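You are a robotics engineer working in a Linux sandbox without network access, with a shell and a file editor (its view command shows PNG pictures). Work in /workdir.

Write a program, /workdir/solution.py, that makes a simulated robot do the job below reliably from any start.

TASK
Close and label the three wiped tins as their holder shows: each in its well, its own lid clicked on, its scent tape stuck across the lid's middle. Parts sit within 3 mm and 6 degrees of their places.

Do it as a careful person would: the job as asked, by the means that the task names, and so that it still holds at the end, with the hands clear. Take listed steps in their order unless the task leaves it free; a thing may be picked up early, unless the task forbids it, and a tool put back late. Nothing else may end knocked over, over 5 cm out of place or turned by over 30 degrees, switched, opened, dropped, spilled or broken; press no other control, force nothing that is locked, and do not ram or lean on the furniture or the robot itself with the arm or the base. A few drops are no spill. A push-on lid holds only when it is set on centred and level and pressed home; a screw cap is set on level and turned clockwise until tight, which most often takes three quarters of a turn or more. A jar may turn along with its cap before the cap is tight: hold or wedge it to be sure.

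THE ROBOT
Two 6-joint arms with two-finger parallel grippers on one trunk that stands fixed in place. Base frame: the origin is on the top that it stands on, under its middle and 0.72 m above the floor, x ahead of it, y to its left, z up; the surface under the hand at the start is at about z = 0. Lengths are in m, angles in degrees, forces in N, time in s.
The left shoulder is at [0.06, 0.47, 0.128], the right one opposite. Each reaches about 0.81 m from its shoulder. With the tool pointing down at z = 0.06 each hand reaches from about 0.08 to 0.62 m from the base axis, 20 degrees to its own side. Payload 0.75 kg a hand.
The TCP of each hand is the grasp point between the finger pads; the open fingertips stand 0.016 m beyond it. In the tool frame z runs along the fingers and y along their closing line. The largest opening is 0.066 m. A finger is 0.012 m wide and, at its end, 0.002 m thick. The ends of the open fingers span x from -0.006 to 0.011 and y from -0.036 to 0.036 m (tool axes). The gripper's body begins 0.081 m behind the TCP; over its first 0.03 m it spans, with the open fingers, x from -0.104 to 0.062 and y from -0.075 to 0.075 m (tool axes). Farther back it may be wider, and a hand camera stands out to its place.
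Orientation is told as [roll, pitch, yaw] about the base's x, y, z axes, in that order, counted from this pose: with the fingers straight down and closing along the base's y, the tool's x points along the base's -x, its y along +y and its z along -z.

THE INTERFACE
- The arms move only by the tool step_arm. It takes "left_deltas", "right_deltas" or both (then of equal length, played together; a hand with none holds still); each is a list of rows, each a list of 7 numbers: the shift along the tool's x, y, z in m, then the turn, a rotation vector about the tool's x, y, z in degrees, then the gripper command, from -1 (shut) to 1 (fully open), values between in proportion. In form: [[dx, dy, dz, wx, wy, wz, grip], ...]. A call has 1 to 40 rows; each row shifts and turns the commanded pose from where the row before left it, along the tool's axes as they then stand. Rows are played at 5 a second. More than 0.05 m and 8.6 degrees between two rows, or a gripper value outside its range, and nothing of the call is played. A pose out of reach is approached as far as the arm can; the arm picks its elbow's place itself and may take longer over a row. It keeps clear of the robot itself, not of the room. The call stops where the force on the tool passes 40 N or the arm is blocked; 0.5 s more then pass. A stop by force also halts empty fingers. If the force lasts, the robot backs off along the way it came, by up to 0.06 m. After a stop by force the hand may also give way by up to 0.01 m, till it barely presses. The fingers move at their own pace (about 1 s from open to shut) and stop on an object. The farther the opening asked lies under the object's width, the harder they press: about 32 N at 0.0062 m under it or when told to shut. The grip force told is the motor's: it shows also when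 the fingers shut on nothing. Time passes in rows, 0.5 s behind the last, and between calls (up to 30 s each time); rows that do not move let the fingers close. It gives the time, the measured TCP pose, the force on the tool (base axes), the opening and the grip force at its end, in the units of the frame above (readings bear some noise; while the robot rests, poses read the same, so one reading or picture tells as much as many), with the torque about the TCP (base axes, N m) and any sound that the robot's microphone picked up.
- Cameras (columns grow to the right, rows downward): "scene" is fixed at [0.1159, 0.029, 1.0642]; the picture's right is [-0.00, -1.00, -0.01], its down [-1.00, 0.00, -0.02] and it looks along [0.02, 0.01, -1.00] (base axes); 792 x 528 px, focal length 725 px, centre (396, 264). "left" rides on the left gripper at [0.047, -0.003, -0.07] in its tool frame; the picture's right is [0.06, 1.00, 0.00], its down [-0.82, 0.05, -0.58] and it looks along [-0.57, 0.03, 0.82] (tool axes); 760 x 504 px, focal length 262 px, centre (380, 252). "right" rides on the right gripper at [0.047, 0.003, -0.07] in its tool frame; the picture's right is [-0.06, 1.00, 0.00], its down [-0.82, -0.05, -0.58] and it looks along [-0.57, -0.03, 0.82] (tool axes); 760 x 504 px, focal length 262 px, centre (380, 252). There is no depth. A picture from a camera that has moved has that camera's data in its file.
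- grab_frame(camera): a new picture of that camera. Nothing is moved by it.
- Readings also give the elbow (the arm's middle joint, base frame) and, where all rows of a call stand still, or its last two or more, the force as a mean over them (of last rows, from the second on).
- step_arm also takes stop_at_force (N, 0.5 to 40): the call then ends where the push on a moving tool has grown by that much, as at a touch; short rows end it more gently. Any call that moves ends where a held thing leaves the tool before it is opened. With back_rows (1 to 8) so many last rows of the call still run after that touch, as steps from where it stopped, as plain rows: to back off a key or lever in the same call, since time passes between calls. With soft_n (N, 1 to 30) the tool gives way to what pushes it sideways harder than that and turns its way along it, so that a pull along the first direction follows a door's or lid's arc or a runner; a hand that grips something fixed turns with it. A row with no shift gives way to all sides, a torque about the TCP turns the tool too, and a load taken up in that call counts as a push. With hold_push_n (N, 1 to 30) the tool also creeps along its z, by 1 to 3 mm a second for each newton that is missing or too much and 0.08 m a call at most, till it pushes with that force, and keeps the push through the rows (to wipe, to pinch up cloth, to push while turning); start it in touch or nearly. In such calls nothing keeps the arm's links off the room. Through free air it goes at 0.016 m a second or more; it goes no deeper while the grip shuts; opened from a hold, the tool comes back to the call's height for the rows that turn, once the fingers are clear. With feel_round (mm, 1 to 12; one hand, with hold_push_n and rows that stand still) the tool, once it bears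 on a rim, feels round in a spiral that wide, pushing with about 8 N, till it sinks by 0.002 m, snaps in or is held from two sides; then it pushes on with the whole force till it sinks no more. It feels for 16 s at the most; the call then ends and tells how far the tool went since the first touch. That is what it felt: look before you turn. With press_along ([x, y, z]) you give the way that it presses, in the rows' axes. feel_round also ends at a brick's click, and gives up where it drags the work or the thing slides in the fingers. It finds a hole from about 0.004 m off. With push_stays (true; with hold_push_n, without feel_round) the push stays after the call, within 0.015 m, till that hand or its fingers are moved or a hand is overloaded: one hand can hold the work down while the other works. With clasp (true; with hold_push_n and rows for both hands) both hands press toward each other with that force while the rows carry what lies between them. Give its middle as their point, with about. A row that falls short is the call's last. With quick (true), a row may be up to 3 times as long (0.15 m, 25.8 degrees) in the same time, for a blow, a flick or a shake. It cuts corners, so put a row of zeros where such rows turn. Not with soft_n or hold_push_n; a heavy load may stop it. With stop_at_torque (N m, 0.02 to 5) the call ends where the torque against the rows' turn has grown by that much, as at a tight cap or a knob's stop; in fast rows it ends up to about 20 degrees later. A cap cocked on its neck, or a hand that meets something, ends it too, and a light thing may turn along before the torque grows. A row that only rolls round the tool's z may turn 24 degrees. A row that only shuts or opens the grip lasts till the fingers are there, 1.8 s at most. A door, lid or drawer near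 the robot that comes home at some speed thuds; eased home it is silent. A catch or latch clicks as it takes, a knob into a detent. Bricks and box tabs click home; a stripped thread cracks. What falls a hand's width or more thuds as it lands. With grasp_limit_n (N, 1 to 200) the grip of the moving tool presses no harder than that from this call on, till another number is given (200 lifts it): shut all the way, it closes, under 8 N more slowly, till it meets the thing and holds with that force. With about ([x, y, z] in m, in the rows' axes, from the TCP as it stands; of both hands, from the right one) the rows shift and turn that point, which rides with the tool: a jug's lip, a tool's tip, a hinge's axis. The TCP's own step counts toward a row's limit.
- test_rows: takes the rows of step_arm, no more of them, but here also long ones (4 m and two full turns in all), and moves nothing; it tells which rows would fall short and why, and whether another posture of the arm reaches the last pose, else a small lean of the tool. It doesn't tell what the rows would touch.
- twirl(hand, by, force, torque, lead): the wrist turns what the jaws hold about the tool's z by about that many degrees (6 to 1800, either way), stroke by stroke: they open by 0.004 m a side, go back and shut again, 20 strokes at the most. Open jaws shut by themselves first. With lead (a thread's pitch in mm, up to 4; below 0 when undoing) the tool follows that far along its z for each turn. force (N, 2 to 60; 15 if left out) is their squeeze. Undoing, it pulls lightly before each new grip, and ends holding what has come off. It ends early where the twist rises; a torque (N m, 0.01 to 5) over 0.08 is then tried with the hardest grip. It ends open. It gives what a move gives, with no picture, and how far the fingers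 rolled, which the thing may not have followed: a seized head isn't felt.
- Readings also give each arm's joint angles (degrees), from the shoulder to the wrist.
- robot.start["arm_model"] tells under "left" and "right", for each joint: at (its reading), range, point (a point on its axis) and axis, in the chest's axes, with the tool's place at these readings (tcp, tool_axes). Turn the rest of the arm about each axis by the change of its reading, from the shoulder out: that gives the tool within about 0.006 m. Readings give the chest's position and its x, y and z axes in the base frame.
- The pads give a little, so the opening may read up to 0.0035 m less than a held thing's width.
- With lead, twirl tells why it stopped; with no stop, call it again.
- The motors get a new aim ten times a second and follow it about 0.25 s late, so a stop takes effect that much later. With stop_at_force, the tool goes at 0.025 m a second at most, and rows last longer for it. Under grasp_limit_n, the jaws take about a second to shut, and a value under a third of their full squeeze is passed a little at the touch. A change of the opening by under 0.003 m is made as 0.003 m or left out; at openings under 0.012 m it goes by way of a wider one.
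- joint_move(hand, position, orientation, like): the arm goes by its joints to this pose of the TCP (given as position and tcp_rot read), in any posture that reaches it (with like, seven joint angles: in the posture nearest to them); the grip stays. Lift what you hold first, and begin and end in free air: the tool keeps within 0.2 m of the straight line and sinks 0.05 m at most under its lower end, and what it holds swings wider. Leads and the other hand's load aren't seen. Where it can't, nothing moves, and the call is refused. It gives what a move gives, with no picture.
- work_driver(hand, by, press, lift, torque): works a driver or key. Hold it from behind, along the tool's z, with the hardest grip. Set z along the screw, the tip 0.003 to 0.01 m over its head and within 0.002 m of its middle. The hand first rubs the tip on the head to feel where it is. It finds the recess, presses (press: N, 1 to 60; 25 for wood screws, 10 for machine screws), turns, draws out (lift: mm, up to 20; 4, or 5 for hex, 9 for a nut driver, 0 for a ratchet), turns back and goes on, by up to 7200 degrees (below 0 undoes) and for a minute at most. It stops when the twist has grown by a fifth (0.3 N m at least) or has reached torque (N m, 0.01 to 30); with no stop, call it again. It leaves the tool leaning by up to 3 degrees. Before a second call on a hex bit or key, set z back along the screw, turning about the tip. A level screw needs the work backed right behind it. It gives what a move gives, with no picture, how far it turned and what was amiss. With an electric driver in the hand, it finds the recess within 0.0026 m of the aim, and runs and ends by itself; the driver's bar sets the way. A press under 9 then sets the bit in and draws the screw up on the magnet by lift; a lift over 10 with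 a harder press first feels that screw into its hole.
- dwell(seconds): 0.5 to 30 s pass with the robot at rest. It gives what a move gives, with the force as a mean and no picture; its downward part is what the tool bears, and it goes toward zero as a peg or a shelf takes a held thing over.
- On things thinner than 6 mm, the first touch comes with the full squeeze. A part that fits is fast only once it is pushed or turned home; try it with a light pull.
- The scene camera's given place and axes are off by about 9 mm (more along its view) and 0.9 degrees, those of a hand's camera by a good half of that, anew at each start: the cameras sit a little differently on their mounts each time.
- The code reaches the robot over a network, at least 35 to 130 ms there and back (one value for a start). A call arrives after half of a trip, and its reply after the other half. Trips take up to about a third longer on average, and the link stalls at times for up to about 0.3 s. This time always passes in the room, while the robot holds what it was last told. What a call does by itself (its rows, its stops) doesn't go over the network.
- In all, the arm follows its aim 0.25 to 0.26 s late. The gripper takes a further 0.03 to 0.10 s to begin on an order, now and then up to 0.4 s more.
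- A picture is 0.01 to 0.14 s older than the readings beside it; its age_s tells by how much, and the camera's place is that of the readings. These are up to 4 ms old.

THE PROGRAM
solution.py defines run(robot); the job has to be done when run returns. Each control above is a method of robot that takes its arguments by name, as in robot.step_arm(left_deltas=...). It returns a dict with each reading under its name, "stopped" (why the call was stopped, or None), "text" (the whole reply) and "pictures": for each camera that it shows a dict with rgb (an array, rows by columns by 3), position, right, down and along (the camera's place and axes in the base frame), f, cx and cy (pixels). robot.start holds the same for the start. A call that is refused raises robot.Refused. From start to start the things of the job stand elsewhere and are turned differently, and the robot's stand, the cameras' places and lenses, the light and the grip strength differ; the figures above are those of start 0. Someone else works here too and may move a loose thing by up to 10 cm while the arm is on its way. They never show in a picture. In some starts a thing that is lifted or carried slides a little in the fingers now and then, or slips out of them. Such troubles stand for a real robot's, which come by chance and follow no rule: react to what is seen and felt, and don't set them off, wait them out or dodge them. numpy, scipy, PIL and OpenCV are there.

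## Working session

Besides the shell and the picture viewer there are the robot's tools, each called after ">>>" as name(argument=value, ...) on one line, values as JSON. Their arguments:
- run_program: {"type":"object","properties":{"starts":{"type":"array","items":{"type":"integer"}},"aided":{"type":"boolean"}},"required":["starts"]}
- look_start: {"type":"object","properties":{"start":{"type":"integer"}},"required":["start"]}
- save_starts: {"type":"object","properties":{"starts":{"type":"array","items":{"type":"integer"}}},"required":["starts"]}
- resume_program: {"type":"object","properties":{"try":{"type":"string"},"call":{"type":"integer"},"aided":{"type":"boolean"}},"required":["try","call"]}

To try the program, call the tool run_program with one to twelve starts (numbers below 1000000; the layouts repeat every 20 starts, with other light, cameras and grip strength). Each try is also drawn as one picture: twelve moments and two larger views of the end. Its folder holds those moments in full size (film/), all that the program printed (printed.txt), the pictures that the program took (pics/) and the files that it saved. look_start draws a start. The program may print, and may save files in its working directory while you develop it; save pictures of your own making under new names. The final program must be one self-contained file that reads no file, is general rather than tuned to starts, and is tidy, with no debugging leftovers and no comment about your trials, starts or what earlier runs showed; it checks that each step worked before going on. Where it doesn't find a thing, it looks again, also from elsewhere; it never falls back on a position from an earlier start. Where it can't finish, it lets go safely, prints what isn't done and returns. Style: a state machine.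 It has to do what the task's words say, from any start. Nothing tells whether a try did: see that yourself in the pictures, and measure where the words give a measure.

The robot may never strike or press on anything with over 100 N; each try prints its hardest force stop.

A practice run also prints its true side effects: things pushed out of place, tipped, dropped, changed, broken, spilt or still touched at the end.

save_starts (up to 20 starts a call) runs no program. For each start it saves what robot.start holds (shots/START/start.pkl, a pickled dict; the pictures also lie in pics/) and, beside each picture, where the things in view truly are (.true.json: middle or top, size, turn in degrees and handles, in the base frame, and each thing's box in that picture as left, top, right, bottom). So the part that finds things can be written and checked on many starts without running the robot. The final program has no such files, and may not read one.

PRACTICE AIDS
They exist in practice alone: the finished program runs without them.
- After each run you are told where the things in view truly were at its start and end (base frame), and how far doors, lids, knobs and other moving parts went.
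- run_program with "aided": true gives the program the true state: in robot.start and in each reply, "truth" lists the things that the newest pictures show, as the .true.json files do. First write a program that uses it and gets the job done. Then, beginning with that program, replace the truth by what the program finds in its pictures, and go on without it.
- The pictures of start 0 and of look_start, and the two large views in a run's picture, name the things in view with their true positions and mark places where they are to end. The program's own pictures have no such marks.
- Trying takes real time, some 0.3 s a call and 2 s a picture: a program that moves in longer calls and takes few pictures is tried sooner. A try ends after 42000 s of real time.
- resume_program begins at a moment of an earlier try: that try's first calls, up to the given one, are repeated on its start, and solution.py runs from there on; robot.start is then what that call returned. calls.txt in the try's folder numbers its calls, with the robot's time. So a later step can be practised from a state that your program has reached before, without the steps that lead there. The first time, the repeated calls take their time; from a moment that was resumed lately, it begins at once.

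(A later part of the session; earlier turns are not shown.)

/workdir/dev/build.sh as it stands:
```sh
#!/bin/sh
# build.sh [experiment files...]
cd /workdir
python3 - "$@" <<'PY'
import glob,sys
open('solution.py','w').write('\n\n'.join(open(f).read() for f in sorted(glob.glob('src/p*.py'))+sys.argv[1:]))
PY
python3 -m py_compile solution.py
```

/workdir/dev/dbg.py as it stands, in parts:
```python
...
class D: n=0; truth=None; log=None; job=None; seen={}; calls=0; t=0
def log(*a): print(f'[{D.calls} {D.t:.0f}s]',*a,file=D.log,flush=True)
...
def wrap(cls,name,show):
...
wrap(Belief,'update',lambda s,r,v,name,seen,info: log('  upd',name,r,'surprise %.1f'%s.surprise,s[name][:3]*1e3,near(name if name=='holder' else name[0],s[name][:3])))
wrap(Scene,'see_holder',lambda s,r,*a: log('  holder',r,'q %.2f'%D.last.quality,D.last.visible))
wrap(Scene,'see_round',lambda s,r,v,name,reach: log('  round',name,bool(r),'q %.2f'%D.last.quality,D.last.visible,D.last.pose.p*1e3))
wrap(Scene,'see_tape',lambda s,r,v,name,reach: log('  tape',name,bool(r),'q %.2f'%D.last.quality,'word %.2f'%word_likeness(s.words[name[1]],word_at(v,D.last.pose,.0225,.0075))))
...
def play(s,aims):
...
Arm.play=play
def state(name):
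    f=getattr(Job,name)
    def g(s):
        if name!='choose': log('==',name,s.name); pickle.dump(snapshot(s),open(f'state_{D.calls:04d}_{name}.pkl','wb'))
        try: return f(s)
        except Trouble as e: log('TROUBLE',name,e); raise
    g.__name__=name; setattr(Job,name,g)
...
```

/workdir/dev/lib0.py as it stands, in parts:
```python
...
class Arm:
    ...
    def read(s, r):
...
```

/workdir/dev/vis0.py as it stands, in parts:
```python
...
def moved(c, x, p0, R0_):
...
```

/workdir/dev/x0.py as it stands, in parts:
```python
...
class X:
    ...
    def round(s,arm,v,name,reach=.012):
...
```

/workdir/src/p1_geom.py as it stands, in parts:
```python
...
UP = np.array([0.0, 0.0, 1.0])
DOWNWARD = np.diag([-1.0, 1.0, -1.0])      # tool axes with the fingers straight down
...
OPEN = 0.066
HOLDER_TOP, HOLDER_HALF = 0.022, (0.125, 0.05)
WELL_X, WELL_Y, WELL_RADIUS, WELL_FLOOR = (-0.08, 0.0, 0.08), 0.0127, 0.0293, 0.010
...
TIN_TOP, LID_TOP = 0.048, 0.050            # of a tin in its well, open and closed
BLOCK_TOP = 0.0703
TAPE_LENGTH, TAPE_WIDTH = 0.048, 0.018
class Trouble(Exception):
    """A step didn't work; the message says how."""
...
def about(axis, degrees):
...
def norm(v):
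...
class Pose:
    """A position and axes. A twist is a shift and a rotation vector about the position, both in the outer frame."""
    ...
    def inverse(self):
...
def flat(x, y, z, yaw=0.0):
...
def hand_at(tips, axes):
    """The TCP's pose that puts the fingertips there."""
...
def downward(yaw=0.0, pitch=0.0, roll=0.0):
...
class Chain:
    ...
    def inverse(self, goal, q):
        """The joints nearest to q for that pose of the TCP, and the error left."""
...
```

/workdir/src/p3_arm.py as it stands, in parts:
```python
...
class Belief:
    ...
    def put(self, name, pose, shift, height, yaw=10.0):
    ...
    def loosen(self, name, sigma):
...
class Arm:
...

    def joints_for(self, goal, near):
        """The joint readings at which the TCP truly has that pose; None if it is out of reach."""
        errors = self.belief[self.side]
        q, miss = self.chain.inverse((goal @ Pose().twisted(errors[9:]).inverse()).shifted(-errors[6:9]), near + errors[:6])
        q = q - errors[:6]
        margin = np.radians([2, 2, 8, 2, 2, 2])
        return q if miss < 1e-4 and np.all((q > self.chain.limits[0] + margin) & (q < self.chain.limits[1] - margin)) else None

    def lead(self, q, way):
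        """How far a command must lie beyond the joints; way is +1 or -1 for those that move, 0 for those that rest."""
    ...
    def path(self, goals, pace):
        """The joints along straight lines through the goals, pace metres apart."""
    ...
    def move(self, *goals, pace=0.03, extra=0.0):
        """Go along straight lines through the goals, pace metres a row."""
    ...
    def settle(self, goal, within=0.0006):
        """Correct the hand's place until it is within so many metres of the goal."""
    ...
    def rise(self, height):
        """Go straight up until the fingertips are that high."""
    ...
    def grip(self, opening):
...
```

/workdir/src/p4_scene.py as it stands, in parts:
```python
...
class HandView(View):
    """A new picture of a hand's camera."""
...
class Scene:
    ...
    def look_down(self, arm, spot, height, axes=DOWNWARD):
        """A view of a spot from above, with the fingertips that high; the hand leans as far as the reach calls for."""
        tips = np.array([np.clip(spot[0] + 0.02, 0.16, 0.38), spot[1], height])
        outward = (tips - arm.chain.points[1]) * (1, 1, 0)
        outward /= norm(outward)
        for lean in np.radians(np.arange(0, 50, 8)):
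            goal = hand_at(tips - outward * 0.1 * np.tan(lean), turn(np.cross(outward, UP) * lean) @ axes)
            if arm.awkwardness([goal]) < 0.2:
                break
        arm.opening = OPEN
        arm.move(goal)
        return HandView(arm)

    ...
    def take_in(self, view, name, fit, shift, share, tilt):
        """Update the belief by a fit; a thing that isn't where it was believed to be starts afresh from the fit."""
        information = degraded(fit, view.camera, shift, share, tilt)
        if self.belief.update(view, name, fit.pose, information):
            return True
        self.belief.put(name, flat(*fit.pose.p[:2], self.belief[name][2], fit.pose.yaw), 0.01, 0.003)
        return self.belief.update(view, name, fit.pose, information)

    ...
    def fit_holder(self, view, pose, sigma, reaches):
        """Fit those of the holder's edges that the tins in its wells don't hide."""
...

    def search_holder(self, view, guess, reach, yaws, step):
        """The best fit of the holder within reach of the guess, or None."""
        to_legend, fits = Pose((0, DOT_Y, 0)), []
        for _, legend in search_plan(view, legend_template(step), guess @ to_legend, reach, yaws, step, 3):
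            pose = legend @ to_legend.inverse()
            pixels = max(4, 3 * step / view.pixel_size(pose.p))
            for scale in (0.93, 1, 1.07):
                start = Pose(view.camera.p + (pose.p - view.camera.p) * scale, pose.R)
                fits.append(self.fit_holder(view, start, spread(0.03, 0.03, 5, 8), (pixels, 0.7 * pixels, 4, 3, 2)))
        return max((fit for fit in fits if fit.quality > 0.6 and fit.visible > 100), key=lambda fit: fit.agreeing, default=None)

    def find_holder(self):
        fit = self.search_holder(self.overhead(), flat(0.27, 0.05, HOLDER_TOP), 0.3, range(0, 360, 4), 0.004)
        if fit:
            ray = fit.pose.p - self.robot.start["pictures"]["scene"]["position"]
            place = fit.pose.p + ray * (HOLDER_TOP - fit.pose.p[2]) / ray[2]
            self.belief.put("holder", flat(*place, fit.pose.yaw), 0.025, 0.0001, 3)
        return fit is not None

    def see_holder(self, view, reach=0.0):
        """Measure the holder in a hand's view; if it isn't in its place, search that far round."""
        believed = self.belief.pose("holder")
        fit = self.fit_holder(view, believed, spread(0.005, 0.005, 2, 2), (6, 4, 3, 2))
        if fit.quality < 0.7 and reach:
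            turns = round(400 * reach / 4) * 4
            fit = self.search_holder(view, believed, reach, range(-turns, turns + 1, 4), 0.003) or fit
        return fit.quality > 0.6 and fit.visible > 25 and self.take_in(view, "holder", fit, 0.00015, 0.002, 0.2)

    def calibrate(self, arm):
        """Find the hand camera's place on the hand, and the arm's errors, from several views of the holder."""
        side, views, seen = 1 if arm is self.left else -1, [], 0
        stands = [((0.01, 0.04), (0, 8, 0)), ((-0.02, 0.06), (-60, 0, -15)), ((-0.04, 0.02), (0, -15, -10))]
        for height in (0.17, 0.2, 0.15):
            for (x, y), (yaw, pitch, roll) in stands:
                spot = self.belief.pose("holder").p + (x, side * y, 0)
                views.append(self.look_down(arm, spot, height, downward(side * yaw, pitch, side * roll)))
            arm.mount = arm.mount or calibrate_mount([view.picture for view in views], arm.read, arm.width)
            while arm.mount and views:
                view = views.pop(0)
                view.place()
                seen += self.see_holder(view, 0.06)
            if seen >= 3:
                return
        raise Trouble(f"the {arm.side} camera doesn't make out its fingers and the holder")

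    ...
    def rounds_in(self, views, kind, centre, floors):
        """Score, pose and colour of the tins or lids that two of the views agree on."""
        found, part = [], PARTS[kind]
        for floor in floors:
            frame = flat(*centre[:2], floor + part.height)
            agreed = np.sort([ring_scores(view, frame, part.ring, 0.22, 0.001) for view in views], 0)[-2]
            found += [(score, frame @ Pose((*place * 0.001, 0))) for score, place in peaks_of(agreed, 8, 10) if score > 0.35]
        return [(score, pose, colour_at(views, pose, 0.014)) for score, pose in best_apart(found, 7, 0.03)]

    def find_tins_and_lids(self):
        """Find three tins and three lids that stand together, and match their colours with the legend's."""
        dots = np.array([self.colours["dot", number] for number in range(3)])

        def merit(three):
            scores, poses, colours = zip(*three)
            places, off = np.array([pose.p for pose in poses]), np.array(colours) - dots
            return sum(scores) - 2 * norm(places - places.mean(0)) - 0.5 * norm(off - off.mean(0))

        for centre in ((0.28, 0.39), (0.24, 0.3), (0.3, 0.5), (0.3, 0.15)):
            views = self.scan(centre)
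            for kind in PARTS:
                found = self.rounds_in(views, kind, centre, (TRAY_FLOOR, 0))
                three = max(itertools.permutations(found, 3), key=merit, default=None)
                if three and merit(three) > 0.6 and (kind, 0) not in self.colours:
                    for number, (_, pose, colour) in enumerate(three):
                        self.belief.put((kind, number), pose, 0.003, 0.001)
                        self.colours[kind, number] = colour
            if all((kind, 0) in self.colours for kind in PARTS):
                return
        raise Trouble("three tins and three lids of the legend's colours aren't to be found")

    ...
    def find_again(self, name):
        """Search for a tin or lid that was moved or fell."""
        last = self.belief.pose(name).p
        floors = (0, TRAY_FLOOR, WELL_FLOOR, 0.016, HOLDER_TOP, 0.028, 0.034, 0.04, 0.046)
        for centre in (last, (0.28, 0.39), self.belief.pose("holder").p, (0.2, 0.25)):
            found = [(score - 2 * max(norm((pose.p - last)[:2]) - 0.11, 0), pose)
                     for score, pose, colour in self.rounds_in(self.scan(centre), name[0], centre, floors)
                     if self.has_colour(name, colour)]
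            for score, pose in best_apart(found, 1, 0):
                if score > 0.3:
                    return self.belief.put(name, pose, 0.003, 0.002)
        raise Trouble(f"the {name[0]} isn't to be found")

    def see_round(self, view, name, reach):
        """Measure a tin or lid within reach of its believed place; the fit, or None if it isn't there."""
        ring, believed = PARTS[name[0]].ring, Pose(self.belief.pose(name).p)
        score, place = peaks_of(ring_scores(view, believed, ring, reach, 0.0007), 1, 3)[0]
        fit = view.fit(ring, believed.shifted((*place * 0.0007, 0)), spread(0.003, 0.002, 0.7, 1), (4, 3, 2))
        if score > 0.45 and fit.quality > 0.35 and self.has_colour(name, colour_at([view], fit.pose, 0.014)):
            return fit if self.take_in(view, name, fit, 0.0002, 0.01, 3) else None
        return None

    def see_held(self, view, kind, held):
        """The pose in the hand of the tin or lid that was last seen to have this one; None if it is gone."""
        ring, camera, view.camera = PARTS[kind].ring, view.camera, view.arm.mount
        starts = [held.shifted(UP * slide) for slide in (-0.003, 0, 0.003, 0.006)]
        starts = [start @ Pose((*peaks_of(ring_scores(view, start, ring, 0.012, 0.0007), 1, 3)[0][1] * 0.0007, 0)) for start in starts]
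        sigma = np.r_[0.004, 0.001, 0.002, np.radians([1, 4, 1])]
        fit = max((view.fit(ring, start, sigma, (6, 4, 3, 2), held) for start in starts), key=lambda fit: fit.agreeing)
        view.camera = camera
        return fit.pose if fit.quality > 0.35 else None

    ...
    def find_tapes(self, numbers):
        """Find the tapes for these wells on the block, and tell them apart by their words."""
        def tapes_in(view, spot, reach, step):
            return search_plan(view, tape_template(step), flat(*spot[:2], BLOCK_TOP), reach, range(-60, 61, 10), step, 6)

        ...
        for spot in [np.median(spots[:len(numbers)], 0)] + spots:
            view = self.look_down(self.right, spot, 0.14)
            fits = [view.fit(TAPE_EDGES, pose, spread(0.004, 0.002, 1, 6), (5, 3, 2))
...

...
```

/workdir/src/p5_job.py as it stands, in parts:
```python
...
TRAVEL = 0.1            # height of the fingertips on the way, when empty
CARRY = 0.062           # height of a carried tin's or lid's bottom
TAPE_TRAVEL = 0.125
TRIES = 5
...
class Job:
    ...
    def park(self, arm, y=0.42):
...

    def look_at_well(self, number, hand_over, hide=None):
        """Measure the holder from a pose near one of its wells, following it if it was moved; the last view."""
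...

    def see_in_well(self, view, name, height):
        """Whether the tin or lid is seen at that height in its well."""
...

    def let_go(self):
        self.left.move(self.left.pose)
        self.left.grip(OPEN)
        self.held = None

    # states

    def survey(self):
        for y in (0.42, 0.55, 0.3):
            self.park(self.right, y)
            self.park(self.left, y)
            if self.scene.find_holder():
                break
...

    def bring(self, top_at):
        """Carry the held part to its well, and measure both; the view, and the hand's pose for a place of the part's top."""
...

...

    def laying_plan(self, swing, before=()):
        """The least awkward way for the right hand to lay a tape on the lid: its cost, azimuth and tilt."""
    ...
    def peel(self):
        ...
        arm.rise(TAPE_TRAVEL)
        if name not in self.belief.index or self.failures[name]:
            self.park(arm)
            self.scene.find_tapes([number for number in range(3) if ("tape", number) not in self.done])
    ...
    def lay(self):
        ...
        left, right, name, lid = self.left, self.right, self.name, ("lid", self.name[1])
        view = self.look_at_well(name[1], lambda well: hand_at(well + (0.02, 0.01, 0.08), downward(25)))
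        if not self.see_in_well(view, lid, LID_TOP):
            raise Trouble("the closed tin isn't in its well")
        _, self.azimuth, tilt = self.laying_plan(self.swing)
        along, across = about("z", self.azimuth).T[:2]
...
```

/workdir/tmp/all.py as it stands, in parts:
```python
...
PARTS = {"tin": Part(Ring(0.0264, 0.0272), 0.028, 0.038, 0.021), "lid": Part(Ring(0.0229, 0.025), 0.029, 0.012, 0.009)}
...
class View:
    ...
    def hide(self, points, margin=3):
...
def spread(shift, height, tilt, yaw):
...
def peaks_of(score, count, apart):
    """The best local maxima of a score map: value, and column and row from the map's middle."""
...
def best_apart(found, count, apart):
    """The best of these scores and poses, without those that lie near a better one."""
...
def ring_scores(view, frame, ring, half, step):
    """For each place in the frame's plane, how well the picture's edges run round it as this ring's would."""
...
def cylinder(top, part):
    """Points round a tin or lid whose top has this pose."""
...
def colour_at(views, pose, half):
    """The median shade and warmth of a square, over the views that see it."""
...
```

```bash
cd /workdir && cp -r src dev/old/src_c2 && python3 - <<'EOF'
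import re
p='src/p4_scene.py'; s=open(p).read()
def rep(a,b):
    global s
    assert s.count(a)==1,(s.count(a),a)
    s=s.replace(a,b)
rep("""        arm.opening = OPEN
        arm.move(goal)
""","""        arm.move(goal)
""")
rep("""a thing that isn't where it was believed to be starts afresh from the fit.\"\"\"""","""a thing that isn't where it was believed to be is taken to have been moved.\"\"\"""")
rep("""        self.belief.put(name, flat(*fit.pose.p[:2], self.belief[name][2], fit.pose.yaw), 0.01, 0.003)
""","""        self.belief.loosen(name, (0.1, 0.1, 0, 40))
""")
rep("""    def search_holder(self, view, guess, reach, yaws, step):""","""    def search_holder(self, view, guess, reach, yaws, step, unsure):""")
rep("""            for scale in (0.93, 1, 1.07):
                start = Pose(view.camera.p + (pose.p - view.camera.p) * scale, pose.R)
                fits.append(self.fit_holder(view, start, spread(0.03, 0.03, 5, 8), (pixels, 0.7 * pixels, 4, 3, 2)))
""","""            sigma = spread(0.03, 0.03, 5, 8) if unsure else spread(0.01, 0.001, 0.5, 4)
            for scale in (0.93, 1, 1.07) if unsure else (1,):
                start = Pose(view.camera.p + (pose.p - view.camera.p) * scale, pose.R)
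                fits.append(self.fit_holder(view, start, sigma, (pixels, 0.7 * pixels, 4, 3, 2)))
""")
rep("""0.3, range(0, 360, 4), 0.004)""","""0.3, range(0, 360, 4), 0.004, True)""")
rep("""    def see_holder(self, view, reach=0.0):
        \"\"\"Measure the holder in a hand's view; if it isn't in its place, search that far round.\"\"\"
        believed = self.belief.pose("holder")
        fit = self.fit_holder(view, believed, spread(0.005, 0.005, 2, 2), (6, 4, 3, 2))
        if fit.quality < 0.7 and reach:
            turns = round(400 * reach / 4) * 4
            fit = self.search_holder(view, believed, reach, range(-turns, turns + 1, 4), 0.003) or fit
        return fit.quality > 0.6 and fit.visible > 25 and self.take_in(view, "holder", fit, 0.00015, 0.002, 0.2)
""","""    def see_holder(self, view, reach, unsure=False):
        \"\"\"Measure the holder in a hand's view, searching that far round; unsure says that the camera's pose is rough.\"\"\"
        believed = self.belief.pose("holder")
        sigma = spread(0.005, 0.005, 2, 2) if unsure else spread(0.005, 0.001, 0.5, 2)
        fits = [self.fit_holder(view, believed, sigma, reaches) for reaches in ((4, 3, 2), (14, 9, 6, 4, 3, 2))]
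        fit = max(fits, key=lambda fit: fit.agreeing)
        if fit.quality < 0.8:
            turns = round(100 * reach) * 4
            other = self.search_holder(view, believed, reach, range(-turns, turns + 1, 4), 0.003, unsure)
            fit = other if other and other.quality > fit.quality else fit
        return fit.quality > 0.6 and fit.visible > 40 and self.take_in(view, "holder", fit, 0.00015, 0.002, 0.2)
""")
rep("seen += self.see_holder(view, 0.06)","seen += self.see_holder(view, 0.06, unsure=True)")
rep("""        found, part = [], PARTS[kind]
        for floor in floors:
            frame = flat(*centre[:2], floor + part.height)
            agreed = np.sort([ring_scores(view, frame, part.ring, 0.22, 0.001) for view in views], 0)[-2]
            found += [(score, frame @ Pose((*place * 0.001, 0))) for score, place in peaks_of(agreed, 8, 10) if score > 0.35]
        return [(score, pose, colour_at(views, pose, 0.014)) for score, pose in best_apart(found, 7, 0.03)]
""","""        found, part = [], PARTS[kind]
        for floor in floors:
            frame = flat(*centre[:2], floor + part.height)
            agreed = np.sort([ring_scores(view, frame, part.ring, 0.22, 0.001) for view in views], 0)[-2]
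            for pose in (frame @ Pose((*place * 0.001, 0)) for score, place in peaks_of(agreed, 14, 10) if score > 0.35):
                fits = [view.fit(part.ring, pose, spread(0.002, 0.001, 0.7, 1), (3, 2, 2)) for view in views]
                found.append((sorted(fit.agreeing / max(fit.visible, 45) for fit in fits)[-2], pose))
        return [(score, pose, colour_at(views, pose, 0.014)) for score, pose in best_apart(found, 6, 0.03) if score > 0.4]
""")
rep("merit(three) > 0.6 and","merit(three) > 1 and")
rep("""            for score, pose in best_apart(found, 1, 0):
                if score > 0.3:""","""            for score, pose in best_apart(found, 1, 0):
                if score > 0.52:""")
rep("""    def see_round(self, view, name, reach):""","""    def see_round(self, view, name, reach, tilt=0.7):""")
rep("spread(0.003, 0.002, 0.7, 1), (4, 3, 2))\n        if score > 0.45 and fit.quality > 0.35 and","spread(0.003, 0.002, tilt, 1), (4, 3, 2))\n        if score > 0.4 and fit.quality > 0.5 and")
rep("""    def see_held(self""","""    def see_in_well(self, view, name, height, tilt=0.7):
        \"\"\"Measure a tin or lid that should be at that height in its well; the fit, or None if it isn't there.\"\"\"
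        self.belief.put(name, self.well(name[1], height), 0.003, 0.0005 * max(tilt, 1))
        return self.see_round(view, name, 0.008, tilt)

    def see_held(self""")
rep("view = self.look_down(self.right, spot, 0.14)","view = self.look_down(self.right, spot - (0.03, 0, 0), 0.15)")
open(p,'w').write(s)

p='src/p3_arm.py'; s=open(p).read()
rep("""    def joints_for(self""","""    def facing(self, point):
        \"\"\"A level frame at the point, with its x away from the shoulder.

        Moves in its xz plane are the truest: they leave the arm's turning joints at rest.
        \"\"\"
        x, y, _ = point - self.chain.points[0]
        return flat(*point, np.degrees(np.arctan2(y, x)))

    def joints_for(self""")
open(p,'w').write(s)

p='src/p5_job.py'; s=open(p).read()
a=s.index("    def look_at_well("); b=s.index("    def let_go(")
s=s[:a]+'''    def left_view(self):
        """A view of the left camera; a tin or lid in that hand is measured, and masked."""
        arm, kind = self.left, self.name[0]
        view = HandView(arm)
        if self.held and kind in PARTS:
            held = self.scene.see_held(view, kind, self.held)
            if held is None or arm.width < 2 * PARTS[kind].radius - 0.0045:
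                raise Trouble(f"the {kind} has slipped")
            self.held = held
            view.hide(cylinder(arm.pose @ held, PARTS[kind]))
        return view

    def sight_well(self, hand, sighted):
        """Bring the left hand to this pose in the well's frame and sight the well; follow the holder if it was moved."""
        arm = self.left
        for _ in range(3):
            well = self.scene.well(self.name[1], HOLDER_TOP).p
            arm.move(arm.facing(well) @ hand)
            if sighted(self.left_view()) and norm(self.scene.well(self.name[1], HOLDER_TOP).p - well) < 0.01:
                return
            self.park(arm)
            self.scene.find_holder()
            arm.move(hand_at(self.belief.pose("holder").p + (0.02, 0, 0.15), DOWNWARD))
            self.scene.see_holder(self.left_view(), 0.12)
        raise Trouble("the well doesn't look as it should")

'''+s[b:]
a=s.index("    def bring("); b=s.index("    def laying_plan(")
s=s[:a]+'''    def again(self, state, why):
        """Repeat a state after a miss that did no harm."""
        self.failures[self.name] += 1
        if self.failures[self.name] >= TRIES:
            raise Trouble(why)
        return state

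    def seat(self):
        """Lower the held tin into its well."""
        arm, number = self.left, self.name[1]
        self.sight_well(Pose((0.045, 0, 0.094)) @ self.held.inverse(), lambda view: self.scene.see_holder(view, 0.02))
        seated = arm.facing(self.scene.well(number, TIN_TOP).p)

        def tin(height):
            return seated @ Pose(UP * height) @ self.held.inverse()

        arm.move(tin(CARRY - WELL_FLOOR), tin(0.022))
        arm.settle(tin(0.016))
        arm.move(tin(-0.003), pace=0.004)
        if (arm.pose @ self.held).p[2] > TIN_TOP + 0.004:
            arm.rise(CARRY + 0.017)
            return self.again(self.seat, "the tin doesn't go into its well")
        self.let_go()
        self.scene.filled.add(number)
        arm.rise(0.075)
        fit = self.scene.see_in_well(HandView(arm), self.name, TIN_TOP)
        if not fit or norm(fit.pose.p - seated.p) > 0.005:
            raise Trouble("the tin doesn't sit in its well")
        self.done.add(self.name)
        return self.choose

    def cap(self):
        """Hook the tilted lid over the tin's near rim, push it against the neck, and let it down level."""
        arm, tin = self.left, ("tin", self.name[1])
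        self.sight_well(Pose((0.045, 0, 0.082)) @ self.held.inverse(), lambda view: self.scene.see_in_well(view, tin, TIN_TOP))
        rim = arm.facing(self.belief.pose(tin).p)

        def lid(push, depth, tilt):
            near_edge = rim @ Pose((push - NECK_RADIUS, 0, -depth), about("y", -tilt))
            return near_edge @ Pose((NECK_RADIUS, 0, PARTS["lid"].height)) @ self.held.inverse()

        arm.move(lid(-0.006, -0.014, 13), lid(-0.006, -0.003, 13), pace=0.015)
        arm.settle(lid(-0.006, -0.002, 13), 0.0007)
        arm.move(lid(-0.005, 0.0035, 13), pace=0.003)
        arm.move(lid(0.0022, 0.0035, 13), pace=0.002)
        arm.move(lid(0.0032, 0.0035, 0), pace=0.008)
        arm.move(lid(0.0025, 0.008, 0), pace=0.002)
        if (arm.pose @ self.held).p[2] > LID_TOP + 0.006:
            arm.rise(CARRY + 0.003)
            return self.again(self.cap, "the lid doesn't go over the tin's rim")
        self.let_go()
        arm.rise(0.075)
        view = HandView(arm)
        self.scene.see_holder(view, 0.02)
        fit = self.scene.see_in_well(view, self.name, LID_TOP + 0.002, 4)
        if not fit or fit.pose.tilt > 8:
            raise Trouble("the lid doesn't sit on its tin")
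        return self.press

    def press(self):
        """Press on the lid's middle with shut fingers, harder step by step, until it snaps home."""
        arm = self.left
        closed = arm.facing(np.r_[self.belief.pose(self.name).p[:2], LID_TOP])

        def finger(height):
            return closed @ hand_at(UP * height, DOWNWARD)

        arm.grip(0)
        arm.move(finger(0.012), pace=0.01)
        arm.settle(finger(0.008), 0.001)
        arm.snapped = False
        for depth in np.arange(0, 0.03, 0.003):
            q = arm.path([finger(-depth)], 0.05)[-1]
            if not arm.play([q + arm.lead(q, np.sign(q - arm.q) * [0, 1, 0, 0, 0, 0])] * 2) or arm.snapped:
                break
        if arm.anchored:
            arm.move(finger(0.002), pace=0.01)
        arm.rise(0.075)
        arm.grip(OPEN)
        if not arm.snapped:
            raise Trouble("the lid didn't snap")
        if not self.scene.see_in_well(HandView(arm), self.name, LID_TOP):
            raise Trouble("the lid isn't on its tin")
        self.done.add(self.name)
        return self.choose

'''+s[b:]
rep("""        view = self.look_at_well(name[1], lambda well: hand_at(well + (0.02, 0.01, 0.08), downward(25)))
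        if not self.see_in_well(view, lid, LID_TOP):
            raise Trouble("the closed tin isn't in its well")
""","""        self.sight_well(hand_at((0, 0, 0.08), DOWNWARD), lambda view: self.scene.see_in_well(view, lid, LID_TOP))
""")
rep("""        if name not in self.belief.index or self.failures[name]:
""","""        arm.opening = OPEN
        if name not in self.belief.index or self.failures[name]:
""")
rep("""        self.held = None
        left.grip(OPEN)
        left.rise(TRAVEL)
        right.rise(TAPE_TRAVEL)
        if self.name is None:
""","""            self.held = None
        left.grip(OPEN)
        left.rise(TRAVEL)
        right.rise(TAPE_TRAVEL)
        if self.held and self.failures[self.name] < TRIES:
            return self.lay
        self.held = None
        if self.name is None:
""")
open(p,'w').write(s)
p='src/p1_geom.py'; s=open(p).read()
rep("BLOCK_TOP = ","NECK_RADIUS = 0.0275\nBLOCK_TOP = ")
open(p,'w').write(s)
p='dev/dbg.py'; s=open(p).read()
rep("lambda s,r,*a: log('  holder'","lambda s,r,*a,**k: log('  holder'")
rep("lambda s,r,v,name,reach: log('  round',name,bool(r),'q %.2f'%D.last.quality,D.last.visible,D.last.pose.p*1e3))","lambda s,r,v,name,*a: log('  round',name,bool(r),'q %.2f'%D.last.quality,D.last.visible,D.last.pose.p*1e3,'tilt %.1f'%D.last.pose.tilt))")
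rep("def state(name):","wrap(Job,'again',lambda s,r,st,why: log('AGAIN',why))\ndef state(name):")
open(p,'w').write(s)
EOF
dev/build.sh dev/dbg.py
```

```text
(no output)
```

>>> run_program(starts=[0], aided=true)

```text
start 0: the program ran to its end; ended at 708 s after 571 calls; force stops 0; side effects: none; picture: runs/023_start0/film.png
truly, at the start (base frame, m): tin holder middle [0.263, 0.105, 0.011], turned -88.0 degrees; wiped tin middle [0.339, 0.393, 0.023], turned -86.0 degrees; scent tape middle [0.253, -0.18, 0.07], turned 5.0 degrees; wiped tin middle [0.344, 0.317, 0.023], turned -86.0 degrees; scent tape middle [0.249, -0.084, 0.07], turned -2.0 degrees; wiped tin middle [0.334, 0.469, 0.023], turned -86.0 degrees; scent tape middle [0.251, -0.132, 0.07], turned 3.0 degrees; push lid middle [0.264, 0.312, 0.01], turned -86.0 degrees; push lid middle [0.254, 0.464, 0.01], turned -86.0 degrees; push lid middle [0.259, 0.388, 0.01], turned -86.0 degrees; tape block middle [0.278, -0.131, 0.035], turned -88.0 degrees; paper tissue middle [0.415, -0.087, 0.0], its own corners [[0.343, -0.074, 0.0], [0.397, -0.158, 0.0], [0.487, -0.101, 0.0], [0.433, -0.017, 0.0]], 100% lying open; crumpled tissue middle [0.355, 0.224, 0.009], its own corners [[0.328, 0.26, 0.006], [0.334, 0.197, 0.0], [0.382, 0.194, 0.0], [0.376, 0.249, 0.001]], 61% lying open; scale light button middle [0.462, 0.033, 0.024], slid to -0.0 (shut 0.0, open 0.001); lighter middle [0.444, 0.268, 0.006], turned -60.0 degrees; scale tare button middle [0.46, 0.05, 0.024], slid to -0.0 (shut 0.0, open 0.001)
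truly, at the end (base frame, m): tin holder middle [0.265, 0.1, 0.011], turned -88.0 degrees; wiped tin middle [0.275, 0.179, 0.029], turned -90.0 degrees; scent tape middle [0.277, 0.181, 0.05], turned 45.0 degrees; wiped tin middle [0.278, 0.1, 0.029], turned -133.0 degrees; scent tape middle [0.28, 0.102, 0.05], turned 41.0 degrees; wiped tin middle [0.282, 0.021, 0.029], turned -133.0 degrees; scent tape middle [0.253, -0.132, 0.07], turned 3.0 degrees; push lid middle [0.275, 0.179, 0.044], turned -92.0 degrees; push lid middle [0.278, 0.1, 0.044], turned -115.0 degrees; push lid middle [0.282, 0.021, 0.045], turned 96.0 degrees; enamel tray middle [0.299, 0.39, 0.005], turned -86.0 degrees; fresh tissue middle [0.329, -0.4, 0.001], its own corners [[0.28, -0.345, 0.001], [0.27, -0.444, 0.0], [0.373, -0.455, 0.0], [0.382, -0.356, 0.0]], 100% lying open; spoon middle [0.34, -0.285, 0.009], turned 6.0 degrees; tin lid middle [0.495, -0.4, 0.049], turned -50.0 degrees; probe thermometer middle [0.501, 0.43, 0.009], turned 22.0 degrees; crumpled tissue middle [0.355, 0.224, 0.009], its own corners [[0.328, 0.26, 0.006], [0.334, 0.197, 0.0], [0.382, 0.194, 0.0], [0.376, 0.249, 0.001]], 61% lying open
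truly, parts that move: scale light button slides from 0 (shut) to 1 (open) mm: -0 at the start, -0 to -0 on the way, -0 at the end; scale tare button slides from 0 (shut) to 1 (open) mm: -0 at the start, -0 to -0 on the way, -0 at the end; lighter button slides from 0 (shut) to 4 (open) mm: -0 at the start, -0 to -0 on the way, -0 at the end; scale power button slides from 0 (shut) to 1 (open) mm: -0 at the start, -0 to -0 on the way, -0 at the end; thermometer power button slides from 0 (shut) to 1 (open) mm: -0 at the start, -0 to -0 on the way, -0 at the end; thermometer hold button slides from 0 (shut) to 1 (open) mm: -0 at the start, -0 to -0 on the way, -0 at the end
cap: the lid doesn't sit on its tin
cap: the lid doesn't sit on its tin
cap: the lid doesn't sit on its tin
press: the lid didn't snap
cap: something keeps the left hand from [0.3 0.  0.1]
Not done: the tin for well 3 isn't closed.
Not done: the tin for well 3 isn't labelled.
```

```bash
cd /workdir && grep -vE "upd|view " runs/023_start0/log.txt | cut -c1-210 | sed -n '30,200p'
```

```text
[47 67s]   holder True q 0.89 157
[57 79s]   grip left 0.066 0.0655 0.0 [284.5 186.6  27.4]
[60 81s]   round ('tin', 0) True q 0.84 90 [284.5 186.3  48.4] tilt 0.2
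[60 81s] == fetch ('tin', 1)
[64 86s]   round ('tin', 1) True q 0.82 90 [355.3 318.2  42.6] tilt 0.1
[70 91s]   round ('tin', 1) True q 0.85 90 [355.6 317.3  42.4] tilt 0.1
[78 100s]   grip left 0.05 0.0541 18.2 [356.  316.5  22.5]
[80 103s] == seat ('tin', 1)
[82 105s]   held [ 0.5 -0.   0.6  0.1 -1.   0. ] q 0.77 [310.4  71.9 114.3] T[299.  72.  94.] z[0.075, 0.114] tilt1 yaw-130.0
[82 105s]   holder True q 0.93 138
[89 115s]   grip left 0.066 0.0657 0.2 [286.8 105.7  27.2]
[92 117s]   round ('tin', 1) True q 0.87 90 [287.  106.4  48.3] tilt 0.2
[92 117s] == fetch ('tin', 2)
[96 123s]   round ('tin', 2) True q 0.83 90 [346.7 469.2  41.6] tilt 0.1
[99 126s]   round ('tin', 2) True q 0.77 90 [346.8 468.9  41.7] tilt 0.0
[110 138s]   grip left 0.05 0.0541 18.5 [347.2 468.7  21.1]
[112 140s] == seat ('tin', 2)
[114 144s]   held [-0.   0.1 -0.7 -0.3 -0.2  0. ] q 0.71 [311.2 -14.1 115.7] T[301. -14.  95.] z[0.076, 0.115] tilt0 yaw-134.0
[114 144s]   holder True q 0.89 94
[122 154s]   grip left 0.066 0.0659 0.0 [290.   24.5  26.1]
[125 157s]   round ('tin', 2) True q 0.81 90 [289.8  25.6  48.8] tilt 0.2
[125 157s] == fetch ('lid', 0)
[129 162s]   round ('lid', 0) True q 0.76 90 [275.3 313.1  17.1] tilt 0.1
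[132 164s]   round ('lid', 0) True q 0.69 90 [275.  312.8  17.1] tilt 0.1
[136 169s]   grip left 0.052000000000000005 0.0578 31.4 [275.3 313.3   7.8]
[138 172s] == cap ('lid', 0)
[140 174s]   held [ 0.1 -0.  -0.4 -0.2 -1.  -0. ] q 0.84 [311.6 149.2 103.5] T[301. 148.  97.] z[0.09, 0.103] tilt0 yaw-93.0
[140 174s]   round ('tin', 0) True q 0.84 55 [283.9 186.5  48.6] tilt 0.0
[150 188s]   grip left 0.066 0.0659 0.0 [285.6 185.1  43.4]
[153 190s]   holder True q 0.99 111
[153 190s]   round ('lid', 0) True q 0.78 90 [285.1 185.9  52.3] tilt 1.1
[153 190s] == press ('lid', 0)
[154 193s]   grip left 0 0.0 23.0 [286.7 186.   79.6]
[158 197s]   press 0.000 [1.2, 0.1, 4.4] [285.3 185.4  52. ]
[159 198s]   press 0.003 [0.1, -1.2, 10.2] [286.  184.5  51.6]
[160 199s]   press 0.006 [-1.3, 0.8, 14.5] [286.2 184.3  51.6]
[161 200s] !! step_arm None ['heard: snap']
[161 200s]   press 0.009 [-2.5, 1.9, 20.2] [285.8 184.2  50.6]
[165 205s]   grip left 0.066 0.0659 0.1 [283.8 189.4  76.8]
[166 205s]   round ('lid', 0) True q 0.80 90 [284.5 185.5  51. ] tilt 0.1
[166 205s] == fetch ('lid', 1)
[170 210s]   round ('lid', 1) True q 0.88 90 [265.5 464.5  17.7] tilt 0.0
[173 213s]   round ('lid', 1) True q 0.88 90 [265.4 464.8  17.6] tilt 0.1
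[179 219s]   grip left 0.052000000000000005 0.0585 31.3 [265.7 464.6   7.9]
[181 222s] == cap ('lid', 1)
[183 225s]   held [ 0.2 -0.1  0.2  0.1 -0.5  0. ] q 0.80 [308.8  68.9 101.6] T[300.  68.  94.] z[0.088, 0.1] tilt0 yaw-115.0
[183 225s]   round ('tin', 1) True q 0.91 54 [286.3 106.5  48.1] tilt 0.0
[195 242s]   grip left 0.066 0.0659 0.1 [287.5 104.3  43.6]
[198 244s]   holder True q 0.99 73
[198 244s]   round ('lid', 1) True q 0.87 90 [286.2 106.   53.3] tilt 0.3
[198 244s] == press ('lid', 1)
[199 246s]   grip left 0 0.0 24.8 [287.6 104.3  79.9]
[205 252s]   press 0.000 [-3.3, 3.5, 3.1] [286.2 105.9  51.9]
[206 254s]   press 0.003 [0.4, 0.2, 7.1] [286.8 105.2  51.9]
[207 254s]   press 0.006 [-0.2, -1.1, 14.0] [286.8 105.   51.7]
[208 256s]   press 0.009 [0.0, 0.6, 21.1] [286.9 104.9  51.6]
[209 257s] !! step_arm None ['heard: snap']
[209 257s]   press 0.012 [-3.0, 3.1, 22.3] [286.6 104.9  50.6]
[213 262s]   grip left 0.066 0.0659 0.0 [286.6 107.6  79.2]
[214 262s]   round ('lid', 1) True q 0.85 90 [285.7 106.   52.3] tilt 0.1
[214 262s] == fetch ('lid', 2)
[218 268s]   round ('lid', 2) False q 0.18 90 [287.1 397.9  16.8] tilt 0.0
[226 275s]   rounds lid 
      0.81 [316. 415.  16.] [52. -0.] 
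      0.72 [284. 189.  52.] [48.  7.]
[228 280s]   round ('lid', 2) True q 0.73 90 [315.3 413.1  17. ] tilt 0.0
[231 282s]   round ('lid', 2) True q 0.73 90 [315.1 413.6  17.1] tilt 0.0
[236 288s]   grip left 0.052000000000000005 0.0576 31.4 [315.7 414.    8.3]
[238 290s] == cap ('lid', 2)
[240 294s]   held [ 0.3 -0.   0.2 -0.1  0.   0. ] q 0.77 [308.3 -10.6 101.6] T[300. -11.  94.] z[0.087, 0.1] tilt0 yaw-129.0
[240 294s]   round ('tin', 2) True q 0.91 56 [288.9  25.3  49.1] tilt 0.0
[249 307s]   grip left 0.066 0.0659 0.0 [290.2  22.6  44.7]
[252 309s]   holder True q 0.98 77
[252 309s]   round ('lid', 2) False q 0.80 90 [288.6  25.2  52.4] tilt 0.8
[252 309s] TROUBLE cap the lid doesn't sit on its tin
[252 309s] == recover ('lid', 2)
[253 311s]   grip left 0.066 0.0659 0.1 [289.3  25.2  79.4]
[255 313s] == fetch ('lid', 2)
[257 316s]   round ('lid', 2) True q 0.79 90 [288.2  25.2  52.8] tilt 0.0
[260 318s]   round ('lid', 2) True q 0.76 90 [288.2  24.9  52.7] tilt 0.1
[269 328s]   grip left 0.052000000000000005 0.0578 31.4 [288.3  26.3  43.7]
[271 330s] == cap ('lid', 2)
[273 332s]   held [ 0.  -0.1  0.2 -0.4 -0.6 -0. ] q 0.79 [308.5 -13.  103.2] T[301. -15.  96.] z[0.09, 0.102] tilt0 yaw-177.0
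[273 332s]   round ('tin', 2) True q 0.90 55 [288.9  26.8  49.2] tilt 0.0
[286 350s]   grip left 0.066 0.0659 0.0 [290.1  24.1  42.7]
[289 352s]   holder True q 0.98 78
[289 352s]   round ('lid', 2) False q 0.82 90 [288.5  25.3  52.5] tilt 0.6
[289 352s] TROUBLE cap the lid doesn't sit on its tin
[289 352s] == recover ('lid', 2)
[290 353s]   grip left 0.066 0.0659 0.1 [289.7  25.   78.4]
[292 355s] == fetch ('lid', 2)
[294 358s]   round ('lid', 2) True q 0.74 90 [288.3  25.3  52.8] tilt 0.1
[299 362s]   round ('lid', 2) False q 0.77 90 [288.   25.1  52.9] tilt 0.2
[307 370s]   rounds lid 
      0.80 [285.3 106.3  52. ] [44. -0.] 
      0.77 [288.3  26.3  52. ] [51.  1.] 
      0.77 [283.3 186.3  52. ] [54.  4.]
[309 374s]   round ('lid', 2) True q 0.75 90 [288.1  25.4  52.6] tilt 0.2
[311 375s]   round ('lid', 2) False q 0.77 90 [287.9  25.5  52.9] tilt 0.1
[319 382s]   rounds lid 
      0.84 [287.2  27.5  52. ] [51.  1.] 
      0.78 [283.2 186.5  52. ] [54.  4.] 
      0.75 [286.2 106.5  52. ] [44. -0.]
[321 387s]   round ('lid', 2) True q 0.72 90 [288.5  25.4  52.4] tilt 0.1
[328 393s]   round ('lid', 2) True q 0.75 90 [287.9  25.6  52.4] tilt 0.2
[333 398s]   grip left 0.052000000000000005 0.0585 31.1 [288.1  25.5  43.1]
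[335 401s] == cap ('lid', 2)
[337 403s]   held [ 0.2 -0.  -0.  -0.3 -0.2 -0. ] q 0.81 [307.3 -12.5 103.5] T[300. -15.  96.] z[0.09, 0.103] tilt0 yaw152.0
[337 403s]   round ('tin', 2) True q 0.88 57 [288.2  25.8  48.8] tilt 0.0
[345 415s]   grip left 0.066 0.0659 0.1 [289.4  23.1  44.7]
[348 417s]   holder True q 0.98 76
[348 417s]   round ('lid', 2) False q 0.76 90 [288.4  25.5  52.5] tilt 1.0
[348 417s] TROUBLE cap the lid doesn't sit on its tin
[348 417s] == recover ('lid', 2)
[349 419s]   grip left 0.066 0.0659 0.0 [288.6  25.   78.4]
[351 421s] == fetch ('lid', 2)
[353 424s]   round ('lid', 2) True q 0.69 90 [288.2  25.5  52.9] tilt 0.2
[355 425s]   round ('lid', 2) True q 0.74 90 [288.1  25.7  53. ] tilt 0.2
[360 431s]   grip left 0.052000000000000005 0.0583 31.8 [287.7  25.2  43.7]
[362 433s] == cap ('lid', 2)
[364 436s]   held [ 0.3 -0.1  0.2 -0.6 -0.4 -0. ] q 0.77 [307.4 -12.6 104.9] T[301. -15.  97.] z[0.091, 0.103] tilt0 yaw103.0
[364 436s]   round ('tin', 2) True q 0.92 57 [288.9  25.1  49.6] tilt 0.0
[377 453s]   grip left 0.066 0.0659 0.0 [288.8  24.4  46.3]
[380 455s]   holder True q 0.98 78
[380 455s]   round ('lid', 2) True q 0.76 90 [288.8  23.6  54.6] tilt 5.9
[380 455s] == press ('lid', 2)
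[381 458s]   grip left 0 0.0 22.6 [289.2  25.2  82.1]
[385 462s]   press 0.000 [4.8, -8.3, 13.6] [289.   23.1  54.7]
[386 463s]   press 0.003 [3.7, -5.3, 15.4] [289.1  22.9  54.7]
[387 464s]   press 0.006 [0.7, -3.1, 18.5] [289.1  22.7  54.7]
[388 465s]   press 0.009 [1.2, -1.1, 20.5] [289.1  22.6  54.7]
[389 466s]   press 0.012 [1.2, 0.3, 23.4] [289.   22.5  54.7]
[390 467s]   press 0.015 [-1.0, 2.2, 25.2] [289.1  22.3  54.7]
[391 468s]   press 0.018 [-0.8, 3.1, 29.2] [289.2  22.2  55. ]
[392 469s]   press 0.021 [-2.5, 4.7, 31.9] [289.3  22.   55. ]
[393 470s]   press 0.024 [-2.1, 5.0, 35.6] [289.4  21.9  55. ]
[394 471s]   press 0.027 [-3.4, 5.4, 37.9] [289.5  21.7  54.9]
[398 476s]   grip left 0.066 0.0659 0.0 [289.   23.4  79.7]
[398 476s] TROUBLE press the lid didn't snap
[398 476s] == recover ('lid', 2)
[399 478s]   grip left 0.066 0.0659 0.0 [289.   23.4  79.7]
[401 480s] == fetch ('lid', 2)
[403 483s]   round ('lid', 2) True q 0.69 90 [288.   24.8  52.9] tilt 0.2
[408 487s]   round ('lid', 2) True q 0.72 90 [288.6  24.2  53.3] tilt 0.1
[414 494s]   grip left 0.052000000000000005 0.058 31.0 [288.5  24.4  45.2]
[416 496s] == cap ('lid', 2)
[418 499s]   held [ 0.  -0.1  0.9 -0.3 -0.2 -0. ] q 0.76 [308.5 -13.1 103.4] T[302. -16.  95.] z[0.089, 0.101] tilt0 yaw54.0
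[418 499s]   round ('tin', 2) True q 0.88 56 [288.8  25.   49.6] tilt 0.0
[425 507s] TROUBLE cap something keeps the left hand from [0.3 0.  0.1]
[425 507s] == recover ('lid', 2)
[430 514s]   grip left 0.066 0.0659 0.0 [288.7  24.2  44.1]
[432 516s] == peel ('tape', 0)
[443 536s]   tape ('tape', 0) True q 0.87 word 0.94
[445 537s]   tape ('tape', 0) True q 0.90 word 0.81
[451 544s]   grip right 0 0.0 30.9 [ 244.2 -180.8   74.4]
[453 547s] == lay ('tape', 0)
[455 550s]   round ('lid', 0) True q 0.69 90 [283.7 184.   50.2] tilt 0.2
[455 550s]   plan (0.1, 45, 45) swing 0
[457 552s]   round ('lid', 0) True q 0.80 90 [283.3 183.   50.5] tilt 0.3
[459 556s]   track [ 1.1  3.2  0.9 -1.4  0.6  0.7] q 0.90 (array([289.3, 190.1,  76.2]), 51, 46) T[281. 186.  75.] z[0.057, 0.094] tilt51 yaw46.0 lid [283.8 184.   50.2] T[276. 180.  44.] z[0.038, 0.05] tilt0 y
[466 563s]   track [-0.4  1.4  0.4 -0.2  0.1 -3.4] q 0.95 (array([289. , 190.9,  76.8]), 50, 40) T[280. 186.  75.] z[0.057, 0.093] tilt50 yaw40.0 lid [283.8 184.   50.2] T[276. 180.  44.] z[0.038, 0.05] tilt0 y
[473 569s]   track [ 0.7  0.2  0.3  0.2 -0.4 -0.9] q 0.93 (array([289.7, 191.3,  76.9]), 50, 44) T[281. 187.  75.] z[0.057, 0.093] tilt50 yaw44.0 lid [283.8 184.   50.2] T[276. 180.  44.] z[0.038, 0.05] tilt0 y
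[476 571s]   track [-0.2  0.3  0.2  0.2 -0.6 -1.3] q 0.94 (array([289.7, 190.2,  76.3]), 50, 43) T[281. 186.  74.] z[0.056, 0.093] tilt50 yaw43.0 lid [283.8 184.   50.2] T[276. 180.  44.] z[0.038, 0.05] tilt0 y
[478 573s]   track [ 0.2  0.2  0.1  0.2  0.4 -0.1] q 0.96 (array([290.3, 190.5,  76.7]), 50, 45) T[282. 186.  74.] z[0.056, 0.093] tilt51 yaw45.0 lid [283.8 184.   50.2] T[276. 180.  44.] z[0.038, 0.05] tilt0 y
[479 577s] == rub ('tape', 0)
[480 579s]   grip left 0 0.0 24.9 [305.9 206.4 105.3]
[499 608s]   track [ 0.8 -0.3  0.1 -0.1 -0.  -1. ] q 0.93 (array([284.6, 184.3,  50.3]), 0, 44) T[277. 181.  50.] z[0.05, 0.05] tilt0 yaw45.0 lid [283.8 184.   50.2] T[275. 180.  44.] z[0.038, 0.05] tilt0 yaw-9
[499 608s] == peel ('tape', 1)
[505 617s]   tape ('tape', 1) True q 0.91 word 0.98
[507 619s]   tape ('tape', 1) True q 0.88 word 0.94
[517 630s]   grip right 0 0.0 30.3 [240.5 -83.2  69.9]
```

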